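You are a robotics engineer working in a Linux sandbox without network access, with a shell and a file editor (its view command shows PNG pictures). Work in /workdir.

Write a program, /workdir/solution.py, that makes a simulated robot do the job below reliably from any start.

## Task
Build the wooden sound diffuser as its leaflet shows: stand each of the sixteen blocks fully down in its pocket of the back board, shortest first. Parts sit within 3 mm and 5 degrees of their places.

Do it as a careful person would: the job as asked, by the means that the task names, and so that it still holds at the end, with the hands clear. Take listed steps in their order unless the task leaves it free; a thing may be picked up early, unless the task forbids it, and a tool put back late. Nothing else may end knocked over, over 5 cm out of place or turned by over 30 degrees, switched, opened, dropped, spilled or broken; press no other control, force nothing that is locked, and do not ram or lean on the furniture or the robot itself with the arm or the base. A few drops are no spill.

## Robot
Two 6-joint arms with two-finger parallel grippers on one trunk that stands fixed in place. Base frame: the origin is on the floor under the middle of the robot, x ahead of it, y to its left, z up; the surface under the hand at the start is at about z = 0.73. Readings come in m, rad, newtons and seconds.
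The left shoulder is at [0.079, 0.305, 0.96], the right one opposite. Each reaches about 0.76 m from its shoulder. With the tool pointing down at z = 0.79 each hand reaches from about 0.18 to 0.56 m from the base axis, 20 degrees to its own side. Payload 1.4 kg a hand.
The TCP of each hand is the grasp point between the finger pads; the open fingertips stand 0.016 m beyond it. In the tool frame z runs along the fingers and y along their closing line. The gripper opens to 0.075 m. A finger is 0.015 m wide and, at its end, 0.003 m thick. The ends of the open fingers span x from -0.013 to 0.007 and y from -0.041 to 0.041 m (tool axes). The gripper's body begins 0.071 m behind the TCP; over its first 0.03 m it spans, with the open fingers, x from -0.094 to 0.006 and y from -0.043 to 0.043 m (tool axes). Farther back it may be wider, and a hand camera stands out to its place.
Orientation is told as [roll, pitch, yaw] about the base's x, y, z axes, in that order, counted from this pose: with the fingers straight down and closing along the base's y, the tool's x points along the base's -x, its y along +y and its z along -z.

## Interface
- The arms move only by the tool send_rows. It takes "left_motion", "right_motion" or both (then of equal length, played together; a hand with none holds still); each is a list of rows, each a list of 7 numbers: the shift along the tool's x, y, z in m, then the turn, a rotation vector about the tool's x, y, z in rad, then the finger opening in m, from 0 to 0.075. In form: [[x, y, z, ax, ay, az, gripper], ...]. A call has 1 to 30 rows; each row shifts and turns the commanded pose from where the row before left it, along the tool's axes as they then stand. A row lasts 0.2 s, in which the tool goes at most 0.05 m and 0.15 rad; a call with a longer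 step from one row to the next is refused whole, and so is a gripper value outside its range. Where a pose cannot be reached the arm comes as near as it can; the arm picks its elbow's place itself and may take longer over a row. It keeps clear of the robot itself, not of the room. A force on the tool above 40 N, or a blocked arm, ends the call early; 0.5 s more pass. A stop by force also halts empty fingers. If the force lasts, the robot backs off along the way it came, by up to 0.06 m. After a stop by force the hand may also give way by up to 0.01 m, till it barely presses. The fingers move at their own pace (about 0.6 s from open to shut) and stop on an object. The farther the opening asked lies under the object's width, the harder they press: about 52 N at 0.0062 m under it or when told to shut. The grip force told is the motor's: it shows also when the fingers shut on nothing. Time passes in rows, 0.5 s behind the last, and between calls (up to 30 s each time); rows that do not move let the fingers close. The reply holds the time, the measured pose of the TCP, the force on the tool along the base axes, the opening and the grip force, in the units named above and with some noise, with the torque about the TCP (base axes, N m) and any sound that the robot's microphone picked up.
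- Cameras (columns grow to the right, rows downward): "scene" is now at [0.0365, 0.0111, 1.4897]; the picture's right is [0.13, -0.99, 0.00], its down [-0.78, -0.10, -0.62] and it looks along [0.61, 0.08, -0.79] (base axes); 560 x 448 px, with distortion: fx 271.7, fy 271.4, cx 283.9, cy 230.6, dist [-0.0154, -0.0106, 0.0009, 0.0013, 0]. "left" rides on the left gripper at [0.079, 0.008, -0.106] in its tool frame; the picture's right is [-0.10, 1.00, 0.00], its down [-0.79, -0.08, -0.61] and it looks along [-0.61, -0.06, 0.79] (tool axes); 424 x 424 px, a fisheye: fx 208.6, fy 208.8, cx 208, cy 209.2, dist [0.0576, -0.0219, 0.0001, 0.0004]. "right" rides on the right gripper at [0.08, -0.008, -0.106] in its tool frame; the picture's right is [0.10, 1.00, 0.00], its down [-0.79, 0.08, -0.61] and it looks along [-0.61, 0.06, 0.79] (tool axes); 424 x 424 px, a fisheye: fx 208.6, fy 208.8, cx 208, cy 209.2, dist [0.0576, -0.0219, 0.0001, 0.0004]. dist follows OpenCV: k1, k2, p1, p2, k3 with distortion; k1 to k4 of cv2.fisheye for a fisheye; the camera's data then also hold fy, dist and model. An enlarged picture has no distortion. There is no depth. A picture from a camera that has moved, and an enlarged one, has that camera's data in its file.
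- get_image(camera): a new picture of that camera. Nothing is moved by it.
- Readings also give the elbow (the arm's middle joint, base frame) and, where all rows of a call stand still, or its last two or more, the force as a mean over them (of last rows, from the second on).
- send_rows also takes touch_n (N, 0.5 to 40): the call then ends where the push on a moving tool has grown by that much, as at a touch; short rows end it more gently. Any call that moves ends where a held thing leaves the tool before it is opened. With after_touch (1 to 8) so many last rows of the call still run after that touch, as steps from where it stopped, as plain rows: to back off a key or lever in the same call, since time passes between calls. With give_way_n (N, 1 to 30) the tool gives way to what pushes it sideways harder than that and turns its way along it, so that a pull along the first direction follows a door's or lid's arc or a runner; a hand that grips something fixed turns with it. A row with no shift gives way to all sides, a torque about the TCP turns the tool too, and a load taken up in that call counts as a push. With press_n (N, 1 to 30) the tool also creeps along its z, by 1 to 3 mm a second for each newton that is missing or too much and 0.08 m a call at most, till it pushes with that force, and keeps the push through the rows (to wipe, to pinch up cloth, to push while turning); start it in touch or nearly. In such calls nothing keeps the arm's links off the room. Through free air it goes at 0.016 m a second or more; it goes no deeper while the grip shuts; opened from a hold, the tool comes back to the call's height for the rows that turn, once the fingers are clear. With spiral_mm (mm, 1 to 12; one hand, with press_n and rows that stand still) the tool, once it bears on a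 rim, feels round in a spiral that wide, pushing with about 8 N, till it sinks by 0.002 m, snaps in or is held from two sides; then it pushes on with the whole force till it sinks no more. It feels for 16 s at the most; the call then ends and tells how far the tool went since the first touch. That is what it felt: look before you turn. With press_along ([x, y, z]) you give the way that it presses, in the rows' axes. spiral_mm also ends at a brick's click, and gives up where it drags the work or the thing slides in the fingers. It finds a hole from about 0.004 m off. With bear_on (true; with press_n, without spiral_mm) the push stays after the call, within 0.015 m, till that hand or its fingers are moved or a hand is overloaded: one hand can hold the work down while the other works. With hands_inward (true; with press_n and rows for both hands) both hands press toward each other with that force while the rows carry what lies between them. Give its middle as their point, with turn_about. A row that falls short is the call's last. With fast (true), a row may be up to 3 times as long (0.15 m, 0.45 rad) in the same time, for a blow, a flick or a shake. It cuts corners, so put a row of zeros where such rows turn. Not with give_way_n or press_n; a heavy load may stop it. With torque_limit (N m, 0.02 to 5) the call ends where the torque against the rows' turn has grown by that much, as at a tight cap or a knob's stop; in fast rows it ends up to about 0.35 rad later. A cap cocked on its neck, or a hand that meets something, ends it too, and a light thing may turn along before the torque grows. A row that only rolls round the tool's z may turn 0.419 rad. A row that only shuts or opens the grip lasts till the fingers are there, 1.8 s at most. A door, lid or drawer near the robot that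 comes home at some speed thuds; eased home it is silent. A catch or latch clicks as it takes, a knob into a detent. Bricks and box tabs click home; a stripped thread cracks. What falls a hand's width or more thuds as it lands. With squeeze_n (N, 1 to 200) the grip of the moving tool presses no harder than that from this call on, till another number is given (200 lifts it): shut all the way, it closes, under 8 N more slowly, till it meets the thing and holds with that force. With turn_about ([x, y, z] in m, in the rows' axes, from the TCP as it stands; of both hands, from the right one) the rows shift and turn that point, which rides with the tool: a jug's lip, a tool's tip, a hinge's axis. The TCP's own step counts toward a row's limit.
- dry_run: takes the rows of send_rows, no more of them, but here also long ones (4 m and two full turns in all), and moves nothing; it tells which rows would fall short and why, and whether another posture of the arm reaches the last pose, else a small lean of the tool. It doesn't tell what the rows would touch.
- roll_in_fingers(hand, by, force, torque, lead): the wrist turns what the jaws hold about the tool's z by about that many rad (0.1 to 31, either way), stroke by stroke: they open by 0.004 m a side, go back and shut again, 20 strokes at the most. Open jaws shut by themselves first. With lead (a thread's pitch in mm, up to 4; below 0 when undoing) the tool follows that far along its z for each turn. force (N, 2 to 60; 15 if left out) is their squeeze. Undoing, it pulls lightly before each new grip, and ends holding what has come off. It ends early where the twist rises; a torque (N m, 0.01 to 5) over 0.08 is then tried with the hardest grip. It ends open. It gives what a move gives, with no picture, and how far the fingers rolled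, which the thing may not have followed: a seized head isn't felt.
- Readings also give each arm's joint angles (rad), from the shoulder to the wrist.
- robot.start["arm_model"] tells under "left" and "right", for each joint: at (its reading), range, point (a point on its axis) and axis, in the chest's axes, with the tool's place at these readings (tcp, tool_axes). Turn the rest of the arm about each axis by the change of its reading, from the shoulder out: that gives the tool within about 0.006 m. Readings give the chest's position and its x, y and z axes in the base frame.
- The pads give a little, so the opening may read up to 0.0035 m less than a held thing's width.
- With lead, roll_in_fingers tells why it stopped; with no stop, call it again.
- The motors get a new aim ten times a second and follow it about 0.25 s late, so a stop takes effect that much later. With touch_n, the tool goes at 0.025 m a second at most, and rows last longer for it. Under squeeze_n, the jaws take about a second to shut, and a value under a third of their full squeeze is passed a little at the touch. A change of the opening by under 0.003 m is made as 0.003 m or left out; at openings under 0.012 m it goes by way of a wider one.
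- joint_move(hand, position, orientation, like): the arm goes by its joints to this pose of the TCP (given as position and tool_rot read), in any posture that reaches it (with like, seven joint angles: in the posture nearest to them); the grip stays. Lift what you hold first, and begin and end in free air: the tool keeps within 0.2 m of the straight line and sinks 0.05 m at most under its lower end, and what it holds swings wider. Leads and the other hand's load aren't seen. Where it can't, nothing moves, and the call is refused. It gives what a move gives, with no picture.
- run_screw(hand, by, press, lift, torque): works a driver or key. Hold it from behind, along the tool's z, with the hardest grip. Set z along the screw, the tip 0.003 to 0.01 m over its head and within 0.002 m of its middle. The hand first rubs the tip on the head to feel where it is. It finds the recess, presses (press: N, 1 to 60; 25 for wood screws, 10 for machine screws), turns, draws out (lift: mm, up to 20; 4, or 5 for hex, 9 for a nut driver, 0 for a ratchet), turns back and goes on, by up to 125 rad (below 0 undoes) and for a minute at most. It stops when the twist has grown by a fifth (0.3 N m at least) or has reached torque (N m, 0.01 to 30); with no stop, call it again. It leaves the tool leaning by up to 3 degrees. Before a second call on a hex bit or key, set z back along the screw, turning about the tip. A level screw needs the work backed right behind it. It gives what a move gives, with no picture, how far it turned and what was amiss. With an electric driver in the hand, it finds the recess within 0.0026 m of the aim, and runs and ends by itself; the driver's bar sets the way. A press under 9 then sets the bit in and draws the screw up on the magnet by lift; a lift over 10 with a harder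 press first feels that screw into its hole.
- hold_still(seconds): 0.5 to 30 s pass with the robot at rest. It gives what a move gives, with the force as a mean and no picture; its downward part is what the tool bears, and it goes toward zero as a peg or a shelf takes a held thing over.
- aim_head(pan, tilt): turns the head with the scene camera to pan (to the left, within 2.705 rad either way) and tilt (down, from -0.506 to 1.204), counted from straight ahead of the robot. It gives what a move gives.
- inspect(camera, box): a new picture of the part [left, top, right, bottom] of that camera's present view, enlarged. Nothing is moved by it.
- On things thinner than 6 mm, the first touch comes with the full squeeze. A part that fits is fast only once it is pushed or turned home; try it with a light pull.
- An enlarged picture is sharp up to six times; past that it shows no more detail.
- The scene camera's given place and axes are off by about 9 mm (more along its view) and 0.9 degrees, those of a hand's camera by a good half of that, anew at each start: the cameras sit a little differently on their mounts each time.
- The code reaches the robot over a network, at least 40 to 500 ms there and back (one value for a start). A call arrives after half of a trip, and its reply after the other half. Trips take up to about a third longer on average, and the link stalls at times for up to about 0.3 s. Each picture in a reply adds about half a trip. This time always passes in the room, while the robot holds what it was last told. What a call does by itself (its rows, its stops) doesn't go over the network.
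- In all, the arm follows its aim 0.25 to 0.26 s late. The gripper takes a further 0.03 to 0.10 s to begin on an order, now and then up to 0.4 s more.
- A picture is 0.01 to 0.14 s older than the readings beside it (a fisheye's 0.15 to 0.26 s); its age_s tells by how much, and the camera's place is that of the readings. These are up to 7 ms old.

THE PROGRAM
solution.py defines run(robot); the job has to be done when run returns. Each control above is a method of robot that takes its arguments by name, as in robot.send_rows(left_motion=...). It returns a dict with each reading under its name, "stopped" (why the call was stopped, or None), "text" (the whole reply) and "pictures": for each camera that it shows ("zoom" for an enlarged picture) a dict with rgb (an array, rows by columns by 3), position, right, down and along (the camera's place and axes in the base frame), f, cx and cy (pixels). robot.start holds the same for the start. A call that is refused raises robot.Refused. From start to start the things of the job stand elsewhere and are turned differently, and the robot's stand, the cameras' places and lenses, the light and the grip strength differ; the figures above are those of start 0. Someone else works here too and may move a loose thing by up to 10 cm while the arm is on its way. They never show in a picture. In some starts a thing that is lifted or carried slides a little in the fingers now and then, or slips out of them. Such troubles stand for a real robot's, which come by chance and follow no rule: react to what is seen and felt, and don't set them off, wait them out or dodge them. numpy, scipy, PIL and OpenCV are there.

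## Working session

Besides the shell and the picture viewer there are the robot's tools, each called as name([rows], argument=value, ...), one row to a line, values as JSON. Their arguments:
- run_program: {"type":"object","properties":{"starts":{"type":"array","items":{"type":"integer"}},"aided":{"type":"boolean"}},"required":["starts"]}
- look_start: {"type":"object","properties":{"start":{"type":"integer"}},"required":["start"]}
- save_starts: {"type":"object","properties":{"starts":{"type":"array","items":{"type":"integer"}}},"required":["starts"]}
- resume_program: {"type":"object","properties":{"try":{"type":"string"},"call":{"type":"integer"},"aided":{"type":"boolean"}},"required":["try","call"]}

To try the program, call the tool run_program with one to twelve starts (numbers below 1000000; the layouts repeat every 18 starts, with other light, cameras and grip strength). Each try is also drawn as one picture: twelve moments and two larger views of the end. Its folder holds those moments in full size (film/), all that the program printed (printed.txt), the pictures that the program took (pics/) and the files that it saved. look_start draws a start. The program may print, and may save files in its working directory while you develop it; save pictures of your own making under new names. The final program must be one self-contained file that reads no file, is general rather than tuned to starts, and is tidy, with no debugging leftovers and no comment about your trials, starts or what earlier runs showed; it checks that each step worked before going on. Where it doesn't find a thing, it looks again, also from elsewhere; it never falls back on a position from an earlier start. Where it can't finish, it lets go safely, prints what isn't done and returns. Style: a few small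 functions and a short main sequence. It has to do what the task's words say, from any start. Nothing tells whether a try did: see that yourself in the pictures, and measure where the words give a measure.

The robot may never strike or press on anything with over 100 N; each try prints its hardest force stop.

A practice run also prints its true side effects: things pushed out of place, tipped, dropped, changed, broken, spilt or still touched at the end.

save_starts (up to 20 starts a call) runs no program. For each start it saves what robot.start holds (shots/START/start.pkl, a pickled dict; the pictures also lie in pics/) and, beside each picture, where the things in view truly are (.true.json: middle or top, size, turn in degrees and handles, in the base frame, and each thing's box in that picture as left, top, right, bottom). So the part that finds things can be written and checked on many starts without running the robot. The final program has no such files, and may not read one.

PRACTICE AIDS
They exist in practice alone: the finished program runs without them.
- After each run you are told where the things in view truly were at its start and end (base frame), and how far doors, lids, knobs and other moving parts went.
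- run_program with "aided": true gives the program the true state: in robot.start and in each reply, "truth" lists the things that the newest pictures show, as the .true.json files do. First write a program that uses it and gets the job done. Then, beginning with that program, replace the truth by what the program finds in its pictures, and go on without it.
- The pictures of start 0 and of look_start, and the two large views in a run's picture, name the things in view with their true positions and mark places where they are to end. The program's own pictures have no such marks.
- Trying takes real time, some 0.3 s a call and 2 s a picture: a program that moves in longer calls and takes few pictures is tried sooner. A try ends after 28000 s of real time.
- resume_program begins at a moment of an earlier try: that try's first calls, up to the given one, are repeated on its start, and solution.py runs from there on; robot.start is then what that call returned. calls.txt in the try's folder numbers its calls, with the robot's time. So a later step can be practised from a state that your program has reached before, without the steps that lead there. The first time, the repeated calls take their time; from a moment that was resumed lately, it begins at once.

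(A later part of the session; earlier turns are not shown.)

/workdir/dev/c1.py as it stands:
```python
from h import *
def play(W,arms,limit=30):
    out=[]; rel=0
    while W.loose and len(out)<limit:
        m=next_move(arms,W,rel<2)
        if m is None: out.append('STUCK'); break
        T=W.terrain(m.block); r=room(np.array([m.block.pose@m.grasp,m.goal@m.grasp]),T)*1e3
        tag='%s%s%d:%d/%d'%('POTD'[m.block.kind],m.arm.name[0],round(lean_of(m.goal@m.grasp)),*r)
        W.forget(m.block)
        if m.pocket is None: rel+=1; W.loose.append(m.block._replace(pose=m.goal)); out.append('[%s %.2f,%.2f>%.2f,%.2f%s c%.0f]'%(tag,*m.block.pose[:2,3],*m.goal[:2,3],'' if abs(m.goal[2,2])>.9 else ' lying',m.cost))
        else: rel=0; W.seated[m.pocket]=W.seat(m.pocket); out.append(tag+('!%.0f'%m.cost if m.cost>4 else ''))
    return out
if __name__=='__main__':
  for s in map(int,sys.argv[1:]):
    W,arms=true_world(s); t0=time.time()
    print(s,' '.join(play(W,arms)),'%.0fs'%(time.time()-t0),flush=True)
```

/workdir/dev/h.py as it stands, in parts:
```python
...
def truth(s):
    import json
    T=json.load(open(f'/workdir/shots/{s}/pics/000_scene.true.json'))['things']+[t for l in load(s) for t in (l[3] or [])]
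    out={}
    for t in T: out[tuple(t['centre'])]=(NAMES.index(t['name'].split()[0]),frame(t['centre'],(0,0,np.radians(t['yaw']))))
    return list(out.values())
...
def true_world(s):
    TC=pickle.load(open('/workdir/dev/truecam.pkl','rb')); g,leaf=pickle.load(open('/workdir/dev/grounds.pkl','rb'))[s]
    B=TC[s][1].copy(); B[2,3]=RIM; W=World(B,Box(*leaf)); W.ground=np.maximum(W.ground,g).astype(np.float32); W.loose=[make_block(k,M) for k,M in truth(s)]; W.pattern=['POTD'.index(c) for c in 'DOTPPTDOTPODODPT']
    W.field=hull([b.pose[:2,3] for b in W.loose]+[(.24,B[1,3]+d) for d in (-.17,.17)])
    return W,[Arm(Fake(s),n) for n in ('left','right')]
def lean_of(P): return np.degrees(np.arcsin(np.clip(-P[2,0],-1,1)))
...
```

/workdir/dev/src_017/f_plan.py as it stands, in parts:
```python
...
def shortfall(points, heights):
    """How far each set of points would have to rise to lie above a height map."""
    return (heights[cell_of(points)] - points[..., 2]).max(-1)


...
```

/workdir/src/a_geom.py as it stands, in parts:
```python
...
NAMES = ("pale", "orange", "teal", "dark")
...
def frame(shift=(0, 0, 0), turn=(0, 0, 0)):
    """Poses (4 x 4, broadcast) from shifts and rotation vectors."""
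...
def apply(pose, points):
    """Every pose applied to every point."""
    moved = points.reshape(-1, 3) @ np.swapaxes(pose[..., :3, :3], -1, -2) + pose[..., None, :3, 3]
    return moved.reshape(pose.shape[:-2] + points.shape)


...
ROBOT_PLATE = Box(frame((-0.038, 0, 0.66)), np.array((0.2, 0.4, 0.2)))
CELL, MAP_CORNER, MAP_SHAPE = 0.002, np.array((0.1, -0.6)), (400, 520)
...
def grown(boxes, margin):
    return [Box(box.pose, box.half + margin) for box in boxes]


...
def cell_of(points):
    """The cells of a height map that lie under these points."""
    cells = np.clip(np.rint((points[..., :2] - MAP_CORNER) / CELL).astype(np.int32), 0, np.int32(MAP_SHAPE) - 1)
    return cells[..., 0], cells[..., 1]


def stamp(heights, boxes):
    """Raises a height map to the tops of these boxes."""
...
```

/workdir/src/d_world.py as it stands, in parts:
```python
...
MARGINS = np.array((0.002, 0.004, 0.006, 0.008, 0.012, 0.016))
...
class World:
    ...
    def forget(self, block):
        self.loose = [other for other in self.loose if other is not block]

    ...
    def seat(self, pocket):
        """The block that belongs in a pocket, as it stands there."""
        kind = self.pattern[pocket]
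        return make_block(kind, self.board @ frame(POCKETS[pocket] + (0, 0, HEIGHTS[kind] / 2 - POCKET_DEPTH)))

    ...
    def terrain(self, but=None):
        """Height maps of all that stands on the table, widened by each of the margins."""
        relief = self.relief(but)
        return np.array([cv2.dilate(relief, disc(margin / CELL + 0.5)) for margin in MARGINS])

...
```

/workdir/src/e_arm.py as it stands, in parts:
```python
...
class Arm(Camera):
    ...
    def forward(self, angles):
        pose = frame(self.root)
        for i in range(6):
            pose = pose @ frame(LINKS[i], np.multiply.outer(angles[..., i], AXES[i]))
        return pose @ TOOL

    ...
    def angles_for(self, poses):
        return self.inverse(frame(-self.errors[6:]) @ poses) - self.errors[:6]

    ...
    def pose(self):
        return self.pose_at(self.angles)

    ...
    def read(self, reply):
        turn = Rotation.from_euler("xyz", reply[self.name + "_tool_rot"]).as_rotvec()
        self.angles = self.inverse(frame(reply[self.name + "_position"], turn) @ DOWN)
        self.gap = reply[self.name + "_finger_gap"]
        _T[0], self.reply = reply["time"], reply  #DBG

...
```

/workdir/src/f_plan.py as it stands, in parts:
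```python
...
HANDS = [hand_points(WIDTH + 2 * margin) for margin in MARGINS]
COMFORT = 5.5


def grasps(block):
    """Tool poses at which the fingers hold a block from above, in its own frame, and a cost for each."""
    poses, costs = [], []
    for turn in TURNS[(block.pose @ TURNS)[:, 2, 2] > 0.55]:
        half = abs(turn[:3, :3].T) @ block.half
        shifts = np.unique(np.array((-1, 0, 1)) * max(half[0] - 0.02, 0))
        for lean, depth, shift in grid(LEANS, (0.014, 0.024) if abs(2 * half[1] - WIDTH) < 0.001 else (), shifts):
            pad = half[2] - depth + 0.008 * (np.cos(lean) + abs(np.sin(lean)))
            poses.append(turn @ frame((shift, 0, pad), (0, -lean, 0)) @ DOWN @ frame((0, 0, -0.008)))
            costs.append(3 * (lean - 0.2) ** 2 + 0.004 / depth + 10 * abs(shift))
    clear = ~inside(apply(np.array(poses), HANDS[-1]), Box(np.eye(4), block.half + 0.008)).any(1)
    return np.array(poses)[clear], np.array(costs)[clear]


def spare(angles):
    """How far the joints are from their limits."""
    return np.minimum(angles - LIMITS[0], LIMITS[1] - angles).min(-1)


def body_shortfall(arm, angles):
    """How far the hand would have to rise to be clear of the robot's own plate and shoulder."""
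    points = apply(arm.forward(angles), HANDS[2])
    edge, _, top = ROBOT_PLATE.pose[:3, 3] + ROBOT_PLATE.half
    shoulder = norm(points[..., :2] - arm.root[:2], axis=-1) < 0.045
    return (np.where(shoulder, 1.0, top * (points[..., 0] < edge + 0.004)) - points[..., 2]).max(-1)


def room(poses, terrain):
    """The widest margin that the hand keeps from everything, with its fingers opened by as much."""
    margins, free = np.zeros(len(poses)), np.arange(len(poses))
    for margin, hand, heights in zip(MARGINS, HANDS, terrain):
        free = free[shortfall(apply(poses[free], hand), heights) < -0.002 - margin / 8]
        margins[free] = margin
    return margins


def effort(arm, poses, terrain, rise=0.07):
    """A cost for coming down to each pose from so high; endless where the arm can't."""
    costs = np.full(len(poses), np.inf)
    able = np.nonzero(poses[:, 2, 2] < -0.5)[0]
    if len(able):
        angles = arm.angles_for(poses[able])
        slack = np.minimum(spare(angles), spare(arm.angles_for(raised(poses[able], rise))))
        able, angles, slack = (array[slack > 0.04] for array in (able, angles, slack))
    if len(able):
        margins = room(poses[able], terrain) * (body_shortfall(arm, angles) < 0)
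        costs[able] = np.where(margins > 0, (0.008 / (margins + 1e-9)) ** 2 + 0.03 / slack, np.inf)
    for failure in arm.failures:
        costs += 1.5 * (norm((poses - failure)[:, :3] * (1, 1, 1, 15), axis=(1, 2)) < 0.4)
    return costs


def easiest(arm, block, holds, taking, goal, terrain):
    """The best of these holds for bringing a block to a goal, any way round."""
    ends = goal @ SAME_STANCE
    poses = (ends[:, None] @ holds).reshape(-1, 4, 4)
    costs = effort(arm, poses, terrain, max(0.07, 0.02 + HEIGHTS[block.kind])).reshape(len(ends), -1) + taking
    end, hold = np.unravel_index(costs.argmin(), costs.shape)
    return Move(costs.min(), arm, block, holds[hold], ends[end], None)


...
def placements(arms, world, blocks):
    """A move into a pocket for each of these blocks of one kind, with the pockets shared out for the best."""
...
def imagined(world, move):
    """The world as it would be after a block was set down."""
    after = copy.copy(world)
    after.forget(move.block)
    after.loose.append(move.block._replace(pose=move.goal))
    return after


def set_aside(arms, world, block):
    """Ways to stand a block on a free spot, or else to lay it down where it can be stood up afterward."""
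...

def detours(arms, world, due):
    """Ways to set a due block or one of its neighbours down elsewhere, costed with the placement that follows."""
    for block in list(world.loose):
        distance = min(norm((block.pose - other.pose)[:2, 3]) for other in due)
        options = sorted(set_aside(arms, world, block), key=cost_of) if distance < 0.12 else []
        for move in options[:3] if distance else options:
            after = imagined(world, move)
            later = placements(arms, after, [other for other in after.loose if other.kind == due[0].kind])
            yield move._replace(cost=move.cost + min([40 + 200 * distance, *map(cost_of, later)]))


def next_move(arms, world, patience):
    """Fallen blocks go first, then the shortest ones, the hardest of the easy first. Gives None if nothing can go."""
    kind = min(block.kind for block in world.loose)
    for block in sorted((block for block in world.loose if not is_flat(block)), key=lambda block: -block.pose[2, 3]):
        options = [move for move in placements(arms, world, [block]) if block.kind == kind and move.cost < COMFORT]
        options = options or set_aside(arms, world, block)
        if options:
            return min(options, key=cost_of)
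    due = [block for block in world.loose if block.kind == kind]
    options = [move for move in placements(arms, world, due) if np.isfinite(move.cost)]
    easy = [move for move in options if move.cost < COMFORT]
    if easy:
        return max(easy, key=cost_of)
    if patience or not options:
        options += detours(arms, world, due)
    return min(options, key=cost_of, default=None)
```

```bash
cd /workdir && python - <<'E'
import re
s=open('src/f_plan.py').read()
s=s.replace("shifts = np.unique(np.array((-1, 0, 1)) * max(half[0] - 0.02, 0))","shifts = (0.02 - half[0], 0, half[0] - 0.02) if half[0] > 0.021 else [0]")
old=s[s.index("def body_shortfall"):s.index("def room")]
new='''def body_shortfall(arm, angles):
    """How far the hand would have to rise to be clear of the robot's plate and shoulder, as read and in truth."""
    x, y, z = np.moveaxis(apply(arm.forward(np.array([angles, angles + arm.errors[:6]])), HANDS[2]), -1, 0)
    edge, _, top = ROBOT_PLATE.pose[:3, 3] + ROBOT_PLATE.half
    plate = x < edge + np.where(z > PLATE_UNDERSIDE, 0.004, -0.02)
    return (np.where(np.hypot(x - arm.root[0], y - arm.root[1]) < 0.045, 1.0, top * plate) - z).max((0, -1))


def backed(poses, rise):
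    """Where the hand comes down from: higher up in the plane of its fingers, and clear of the robot's plate."""
    way = np.multiply.outer(np.clip(15 * (0.22 - poses[..., 0, 3]), 0, 0.6), (1, 0, 0)) + (0, 0, 1)
    way -= (way * poses[..., :3, 1]).sum(-1, keepdims=True) * poses[..., :3, 1]
    return frame(rise * way / way[..., 2:]) @ poses


'''
s=s.replace(old,new)
old=s[s.index("def effort"):s.index("def easiest")]
new='''def effort(arm, poses, terrain, rise=0.07):
    """A cost for coming down to each pose from so high; endless where the arm can't."""
    costs = np.full(len(poses), np.inf)
    able = np.nonzero(poses[:, 2, 2] < -0.5)[0]
    if len(able):
        angles = arm.angles_for(np.array([backed(poses[able], share * rise) for share in (0, 0.4, 1)]))
        slack = spare(angles).min(0)
        near = (slack > 0.04) & (poses[able, 0, 3] < 0.34)
        if near.any():
            slack[near] *= body_shortfall(arm, angles[:, near]).max(0) < 0
        able, slack = able[slack > 0.04], slack[slack > 0.04]
        with np.errstate(divide="ignore"):
            costs[able] = (0.008 / room(poses[able], terrain)) ** 2 + 0.03 / slack
    for failure in arm.failures:
        costs += 1.5 * (norm((poses - failure)[:, :3] * (1, 1, 1, 15), axis=(1, 2)) < 0.4)
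    return costs


'''
s=s.replace(old,new)
s=s.replace("COMFORT = 5.5\n","COMFORT, PLATE_UNDERSIDE = 5.5, 0.79\n")
old=s[s.index("def detours"):s.index("def next_move")]
new='''def in_the_way(arms, world, block):
    """The loose blocks that the hand would meet at the best grip on this one."""
    bare, others = copy.copy(world), [other for other in world.loose if other is not block]
    bare.loose = []
    holds, costs = grasps(block)
    costs += np.min([effort(arm, block.pose @ holds, bare.terrain()) for arm in arms], axis=0)
    points = apply(block.pose @ holds, HANDS[3])
    met = np.array([shortfall(points, stamp(np.zeros(MAP_SHAPE), grown([other], MARGINS[3]))) > 0 for other in others])
    return list(itertools.compress(others, met[:, (costs + 2.5 * met.sum(0)).argmin()] if others else ()))


def detours(arms, world, due):
    """Ways to set a due block or one that is in the way down elsewhere, costed with what is left to do then."""
    queue = list(due)
    for rank, block in enumerate(queue):
        options = sorted(set_aside(arms, world, block), key=cost_of)
        if rank < len(due) or not options:
            queue += [other for other in in_the_way(arms, world, block) if all(other is not b for b in queue)]
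        for move in options if rank < len(due) else options[:4]:
            after = imagined(world, move)
            left = [other for other in after.loose if other.kind == due[0].kind]
            later = min(map(cost_of, placements(arms, after, left)), default=np.inf)
            if later > COMFORT:
                hindrance = min(len(in_the_way(arms, after, other)) or 5 for other in left)
                later = min(later, 3 + 3 * hindrance + 10 * (hindrance == 5))
            yield move._replace(cost=move.cost + later)


'''
s=s.replace(old,new)
open('src/f_plan.py','w').write(s)
E
cd dev && (python c1.py 0 1 2 3 4 5 6 7 8 > /tmp/a.txt 2>&1 & python c1.py 9 10 11 12 13 14 15 16 17 > /tmp/b.txt 2>&1; wait; cat /tmp/a.txt /tmp/b.txt | cut -c1-420)
```

```text
0 Pr30:6/16 Pr25:16/16 Pr15:16/12 Pl15:16/12 Ol25:16/16 Or15:16/16 Or10:16/12 Ol10:16/16 Tl20:12/16 Tr15:16/16 Tr15:16/12 Tl20:16/8 Dl35:16/16 Dr-5:16/12 Dl25:16/16 Dl15:16/16 2s
1 Pr20:16/16 Pl10:16/16 [Dl15:16/16 0.49,0.13>0.24,0.02 c2] Pl10:12/16 [Dr10:16/16 0.42,-0.32>0.24,-0.08 c5] Pr45:6/8!4 Ol35:16/16 Ol30:16/16 Or15:16/16 Or10:16/12 Tr15:16/16 Tr15:16/12 Tr15:16/12 Tr10:16/16 Dr30:16/16 Dr15:16/16 Dr-5:16/12 Dl15:16/16 5s
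2 Pl30:8/16 Pr30:16/16 Pl15:16/12 Pr25:16/12 Ol25:16/16 Or15:16/16 Or15:16/12 Ol15:16/16 Tl35:16/16 Tr20:16/16 Tr15:16/12 Tl20:16/8 Dr30:16/16 Dr15:16/16 Dr20:16/8 Dl15:16/16 2s
3 Pl35:12/16 Pl3:12/16 Pl15:16/12 Pr20:16/16 Ol40:8/16 Or35:12/16 [Dr20:16/16 0.55,-0.17>0.24,-0.01 c2] Or35:16/16 [Tl40:16/16 0.63,0.10>0.24,-0.14 c5] Ol40:8/8 Tr30:16/16 Tl25:16/12 Tr30:16/12 Tl20:16/16 Dr45:16/16 Dr20:16/8 Dl30:16/16 Dl15:16/16 4s
4 Pl30:12/16 Pl3:12/16 Pr3:12/16 Pr15:16/12 Ol20:16/16 Ol15:16/16 [Dr15:16/16 0.25,-0.33>0.35,-0.21 c2] Or3:16/16 [Tr10:16/16 0.25,-0.21>0.32,-0.31 c3] Or-25:12/12 Tl15:16/16 Tr15:16/16 Tr15:16/12 Tr3:16/16 Dr15:16/16 Dl20:16/12 Dr15:16/16 Dl15:16/16 4s
5 Pr45:8/16 Pl15:12/16 Pl20:16/12 Pr15:16/12 Ol40:12/16 Or10:16/12 Or20:16/16 Or10:16/16 Tl30:16/16 Tr15:16/16 Tr15:16/12 Tl25:16/8 Dr35:16/16 Dr15:16/16 Dr20:16/8 Dl15:16/16 2s
6 Pl40:4/16!5 Pr10:8/16 Pr35:12/16 Pl25:16/12 Ol15:12/16 Or10:16/12 Ol10:16/16 Or15:16/16 Tr25:16/16 Tr3:16/16 Tr15:16/12 Tl15:16/16 Dr15:16/16 Dl25:16/12 Dr20:16/16 Dl15:16/16 2s
7 Pl35:12/16 Pl15:16/12 Pr20:16/16 Pr40:2/12!18 Ol30:16/16 Ol20:12/16 Or10:16/16 Or10:16/12 Tl40:12/16 Tr15:16/16 Tr15:16/12 Tl20:16/8 Dr35:16/16 Dr15:16/12 Dl25:16/16 Dl15:16/16 2s
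8 Pl3:8/16 Pl10:16/12 Pr20:16/16 Pl35:2/12!17 Or25:16/16 Or25:16/16 Or10:16/12 Ol15:16/16 Tl40:16/16 Tr20:16/16 Tr15:16/16 [Dl30:16/16 0.60,0.15>0.51,0.17 c3] Tl30:16/12 Dl35:16/16 Dr20:16/8 Dl25:16/16 Dl15:16/16 3s
9 Pl25:4/16!5 Pr40:12/16 [Dl15:16/16 0.41,0.19>0.24,0.04 c2] Pl15:16/16 [Dr15:16/16 0.47,-0.20>0.28,-0.13 c3] Pr35:16/8 Or40:16/16 Or15:16/16 Or15:16/12 Or15:16/16 Tl40:16/16 Tr25:16/12 Tr20:16/12 Tl30:16/16 Dl35:16/16 Dr25:16/16 Dr3:16/16 Dl15:16/16 6s
10 Pr30:16/16 Pr15:12/16 Pr20:16/12 Pl15:16/12 Ol35:8/16 Or10:16/12 Or20:16/16 Or15:16/16 Tr20:8/16 Tl30:16/16 Tr15:16/12 Tl25:16/8 Dl35:16/16 Dr-5:16/12 Dl25:16/16 Dl15:16/16 2s
11 Pl30:8/16 Pr20:16/16 Pr15:16/16 [Dl15:16/16 0.49,0.20>0.29,0.13 c3] Pl35:12/8 Or30:6/16 Or15:8/16 Or30:16/16 Or15:16/12 Tl30:16/16 Tr15:16/16 Tr15:16/12 Tl25:16/12 Dr20:8/16 Dr25:16/12 Dl25:16/16 Dl15:16/16 2s
12 Pr25:12/16 Pl10:16/16 Pl3:16/12 Pr25:16/12 Or30:8/16 Or10:16/12 Ol15:16/16 Or10:16/16 Tl15:16/16 Tr15:16/16 Tr3:16/16 Tr30:16/12 Dr25:16/16 Dr15:16/16 Dl25:16/12 Dr15:16/16 2s
13 Pl55:6/16!4 Pl25:6/12 Pr15:16/12 [Tl10:16/16 0.43,0.20>0.24,-0.03 c2] Pl15:16/12 Or40:4/16!5 Or30:4/16!5 Or15:16/12 Ol15:16/16 Tl35:16/16 Tr35:16/16 Tr20:16/12 Tr15:16/12 Dl25:16/16 Dr15:16/16 Dr3:16/16 Dl15:16/16 2s
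14 Pr10:8/16 Pr15:16/12 Pr10:16/16 Pl10:16/16 Ol15:8/16 Ol15:16/16 Or20:16/16 [Dr20:16/16 0.50,-0.29>0.29,-0.34 c2] Or3:16/12 Tl40:16/16 Tl30:16/16 Tr25:16/16 Tr25:16/12 Dr20:16/16 Dr-5:16/12 Dl25:16/16 Dl15:16/16 3s
15 Pl20:8/16 Pl10:12/12 Pl20:16/12 Pr10:16/16 Or-5:8/16 Or20:16/12 Or20:16/16 Ol15:16/16 Tr15:16/16 Tr15:16/12 Tl10:16/16 Tl15:16/16 Dl3:16/16 Dr15:16/16 Dl15:16/12 Dr20:16/16 3s
16 Pr15:8/16 Pl20:12/12 Pl10:16/16 [Tr15:16/16 0.50,-0.21>0.24,-0.07 c2] Pr35:16/16 Ol45:16/16 Or25:16/16 Or15:16/12 Or15:16/16 Tl40:16/16 Tr25:16/12 Tr20:16/12 Tl30:16/16 Dr50:16/16 Dr30:16/16 Dr25:16/8 Dl20:16/16 3s
17 Pr20:16/12 Pr25:12/16 Pl20:12/12 [Dl10:16/16 0.26,0.13>0.31,0.21 c2] Pl3:16/16 Ol15:16/16 Or10:16/16 Or20:16/16 Ol15:16/16 Tr25:16/16 Tr3:16/16 Tl25:16/12 Tl15:16/16 Dr15:16/16 Dl20:16/12 Dr15:16/16 Dr15:16/16 4s
```

```bash
cd /workdir/dev && cat > c6.py <<'E'
from h import *
for s in map(int,sys.argv[1:]):
    W,arms=true_world(s)
    while W.loose:
        m=next_move(arms,W,True)
        if m is None or m.cost>15: break
        W.forget(m.block)
        if m.pocket is None: W.loose.append(m.block._replace(pose=m.goal))
        else: W.seated[m.pocket]=W.seat(m.pocket)
    k=min(b.kind for b in W.loose); due=[b for b in W.loose if b.kind==k]; b=due[0]
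    print(s,b.pose[:2,3],[(NAMES[o.kind],o.pose[:2,3],len(set_aside(arms,W,o))) for o in in_the_way(arms,W,b)])
    print([(NAMES[m.block.kind],round(m.cost,1)) for m in detours(arms,W,due)])
    H,c=grasps(b); a=m.arm; P=b.pose@H; sp=spare(a.angles_for(P)); sp2=spare(a.angles_for(backed(P,.07))); T=W.terrain(b)
    for p,s1,s2 in zip(P,sp,sp2):
        if s1>0:
            Q=apply(p,HANDS[2]); d=T[2][cell_of(Q)]-Q[:,2]; i=d.argmax()
            print('head %.0f lean %.0f z %.3f spare %.2f %.2f room %.3f'%(np.degrees(np.arctan2(p[1,1],p[0,1]))-90,lean_of(p),p[2,3],s1,s2,room(p[None],T)[0]),HANDS[2][i],Q[i],'%.3f'%d[i])
E
python c6.py 7 | cut -c1-170 | head -40;python c6.py 8 | cut -c1-250 | head -2
```

```text
7 [ 0.659 -0.317] []
[('pale', np.float64(18.7)), ('pale', np.float64(18.5)), ('pale', np.float64(18.7)), ('pale', np.float64(19.2)), ('pale', np.float64(18.8)), ('pale', np.float64(19.6)), (
head -57 lean 45 z 0.763 spare 0.09 -0.06 room 0.000 [ 0.007  0.056 -0.043] [ 0.684 -0.252  0.788] 0.038
head -57 lean 45 z 0.753 spare 0.09 -0.02 room 0.000 [ 0.007  0.056 -0.043] [ 0.684 -0.252  0.778] 0.048
head -57 lean 50 z 0.762 spare 0.23 0.14 room 0.000 [ 0.007  0.056 -0.043] [ 0.682 -0.25   0.784] 0.039
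head -57 lean 50 z 0.752 spare 0.23 0.16 room 0.000 [ 0.007  0.056 -0.043] [ 0.682 -0.25   0.774] 0.049
head -57 lean 55 z 0.762 spare 0.33 0.28 room 0.000 [ 0.007  0.048 -0.034] [ 0.678 -0.259  0.775] 0.041
head -57 lean 55 z 0.752 spare 0.33 0.30 room 0.000 [ 0.007  0.048 -0.034] [ 0.678 -0.259  0.765] 0.051
head -237 lean -40 z 0.763 spare 0.00 0.00 room 0.000 [-0.037 -0.038 -0.019] [ 0.666 -0.258  0.754] 0.042
head -237 lean -40 z 0.753 spare 0.00 0.00 room 0.000 [-0.037 -0.038 -0.019] [ 0.666 -0.258  0.744] 0.052
head -237 lean -35 z 0.764 spare 0.01 0.01 room 0.000 [-0.037 -0.038 -0.019] [ 0.666 -0.258  0.758] 0.038
head -237 lean -35 z 0.754 spare 0.01 0.01 room 0.000 [-0.037 -0.038 -0.019] [ 0.666 -0.258  0.748] 0.048
head 33 lean 35 z 0.764 spare 0.22 0.09 room 0.002 [ 0.072 -0.024 -0.109] [ 0.566 -0.406  0.812] 0.023
head 33 lean 35 z 0.754 spare 0.23 0.12 room 0.000 [ 0.072 -0.024 -0.109] [ 0.566 -0.406  0.802] 0.033
head 33 lean 40 z 0.763 spare 0.41 0.32 room 0.002 [ 0.072 -0.008 -0.109] [ 0.554 -0.395  0.801] 0.014
head 33 lean 40 z 0.753 spare 0.41 0.34 room 0.000 [ 0.072 -0.008 -0.109] [ 0.554 -0.395  0.791] 0.024
head 33 lean 45 z 0.763 spare 0.55 0.49 room 0.000 [ 0.106 -0.024 -0.109] [ 0.54  -0.423  0.765] 0.040
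head 33 lean 45 z 0.753 spare 0.55 0.50 room 0.000 [ 0.106 -0.024 -0.109] [ 0.54  -0.423  0.755] 0.050
head 33 lean 50 z 0.762 spare 0.67 0.63 room 0.000 [ 0.106 -0.024 -0.109] [ 0.54  -0.423  0.751] 0.054
head 33 lean 50 z 0.752 spare 0.67 0.64 room 0.000 [ 0.106 -0.024 -0.109] [ 0.54  -0.423  0.741] 0.064
head 33 lean 55 z 0.762 spare 0.77 0.75 room 0.000 [ 0.072 -0.024 -0.109] [ 0.557 -0.412  0.765] 0.025
head 33 lean 55 z 0.752 spare 0.76 0.75 room 0.000 [ 0.072 -0.024 -0.109] [ 0.557 -0.412  0.755] 0.035
8 [0.585 0.03 ] [('teal', array([0.602, 0.094]), 8)]
[('pale', np.float64(18.2)), ('pale', np.float64(18.2)), ('pale', np.float64(18.2)), ('pale', np.float64(18.1)), ('pale', np.float64(18.3)), ('pale', np.float64(18.9)), ('pale', np.float64(19.4)), ('teal', np.float64(18.9)), ('teal', np.float64(18.9)
```

```bash
cd /workdir && python - <<'E'
s=open('src/f_plan.py').read()
s=s.replace("        if rank < len(due) or not options:\n","        if rank < len(due) or not options or options[0].cost > COMFORT:\n")
old=s[s.index("def room"):s.index("def effort")]
new='''def room(poses, terrain, part=slice(None)):
    """The widest margin that the hand, or a part of it, keeps from everything with its fingers opened by as much."""
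    margins, free = np.zeros(len(poses)), np.arange(len(poses))
    for margin, hand, heights in zip(MARGINS, HANDS, terrain):
        free = free[shortfall(apply(poses[free], hand[part]), heights) < -0.002 - margin / 8]
        margins[free] = margin
    return margins


'''
s=s.replace(old,new)
s=s.replace("COMFORT, PLATE_UNDERSIDE = 5.5, 0.79\n","FINGERS = HANDS[0][:, 2] > -0.059\nCOMFORT, PLATE_UNDERSIDE = 5.5, 0.79\n")
open('src/f_plan.py','w').write(s)
s=open('dev/c1.py').read()
s=s.replace("rel<2","rel<4")
open('dev/c1.py','w').write(s)
E
cd dev && python c1.py 4 7 8 | cut -c1-420
```

```text
4 Pl30:12/16 Pl3:12/16 Pr3:12/16 Pr15:16/12 Ol20:16/16 Ol15:16/16 [Dr15:16/16 0.25,-0.33>0.35,-0.21 c2] Or3:16/16 [Tr10:16/16 0.25,-0.21>0.32,-0.31 c3] Or-25:12/12 Tl15:16/16 Tr15:16/16 Tr15:16/12 Tr3:16/16 Dr15:16/16 Dl20:16/12 Dr15:16/16 Dl15:16/16 4s
7 Pl35:12/16 Pl15:16/12 Pr20:16/16 Pr40:2/12!18 Ol30:16/16 Ol20:12/16 Or10:16/16 Or10:16/12 Tl40:12/16 Tr15:16/16 Tr15:16/12 Tl20:16/8 Dr35:16/16 Dr15:16/12 Dl25:16/16 Dl15:16/16 2s
8 Pl3:8/16 Pl10:16/12 Pr20:16/16 [Dl30:16/16 0.60,0.15>0.47,0.22 c7] [Tl30:16/16 0.60,0.09>0.24,-0.03 c3] Pl30:12/12 Or25:16/16 Or25:16/16 Or10:16/12 Ol15:16/16 Tl40:16/16 Tr20:16/16 Tr15:16/12 Tr15:16/12 Dl35:16/16 Dr20:16/8 Dl25:16/16 Dl15:16/16 3s
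```

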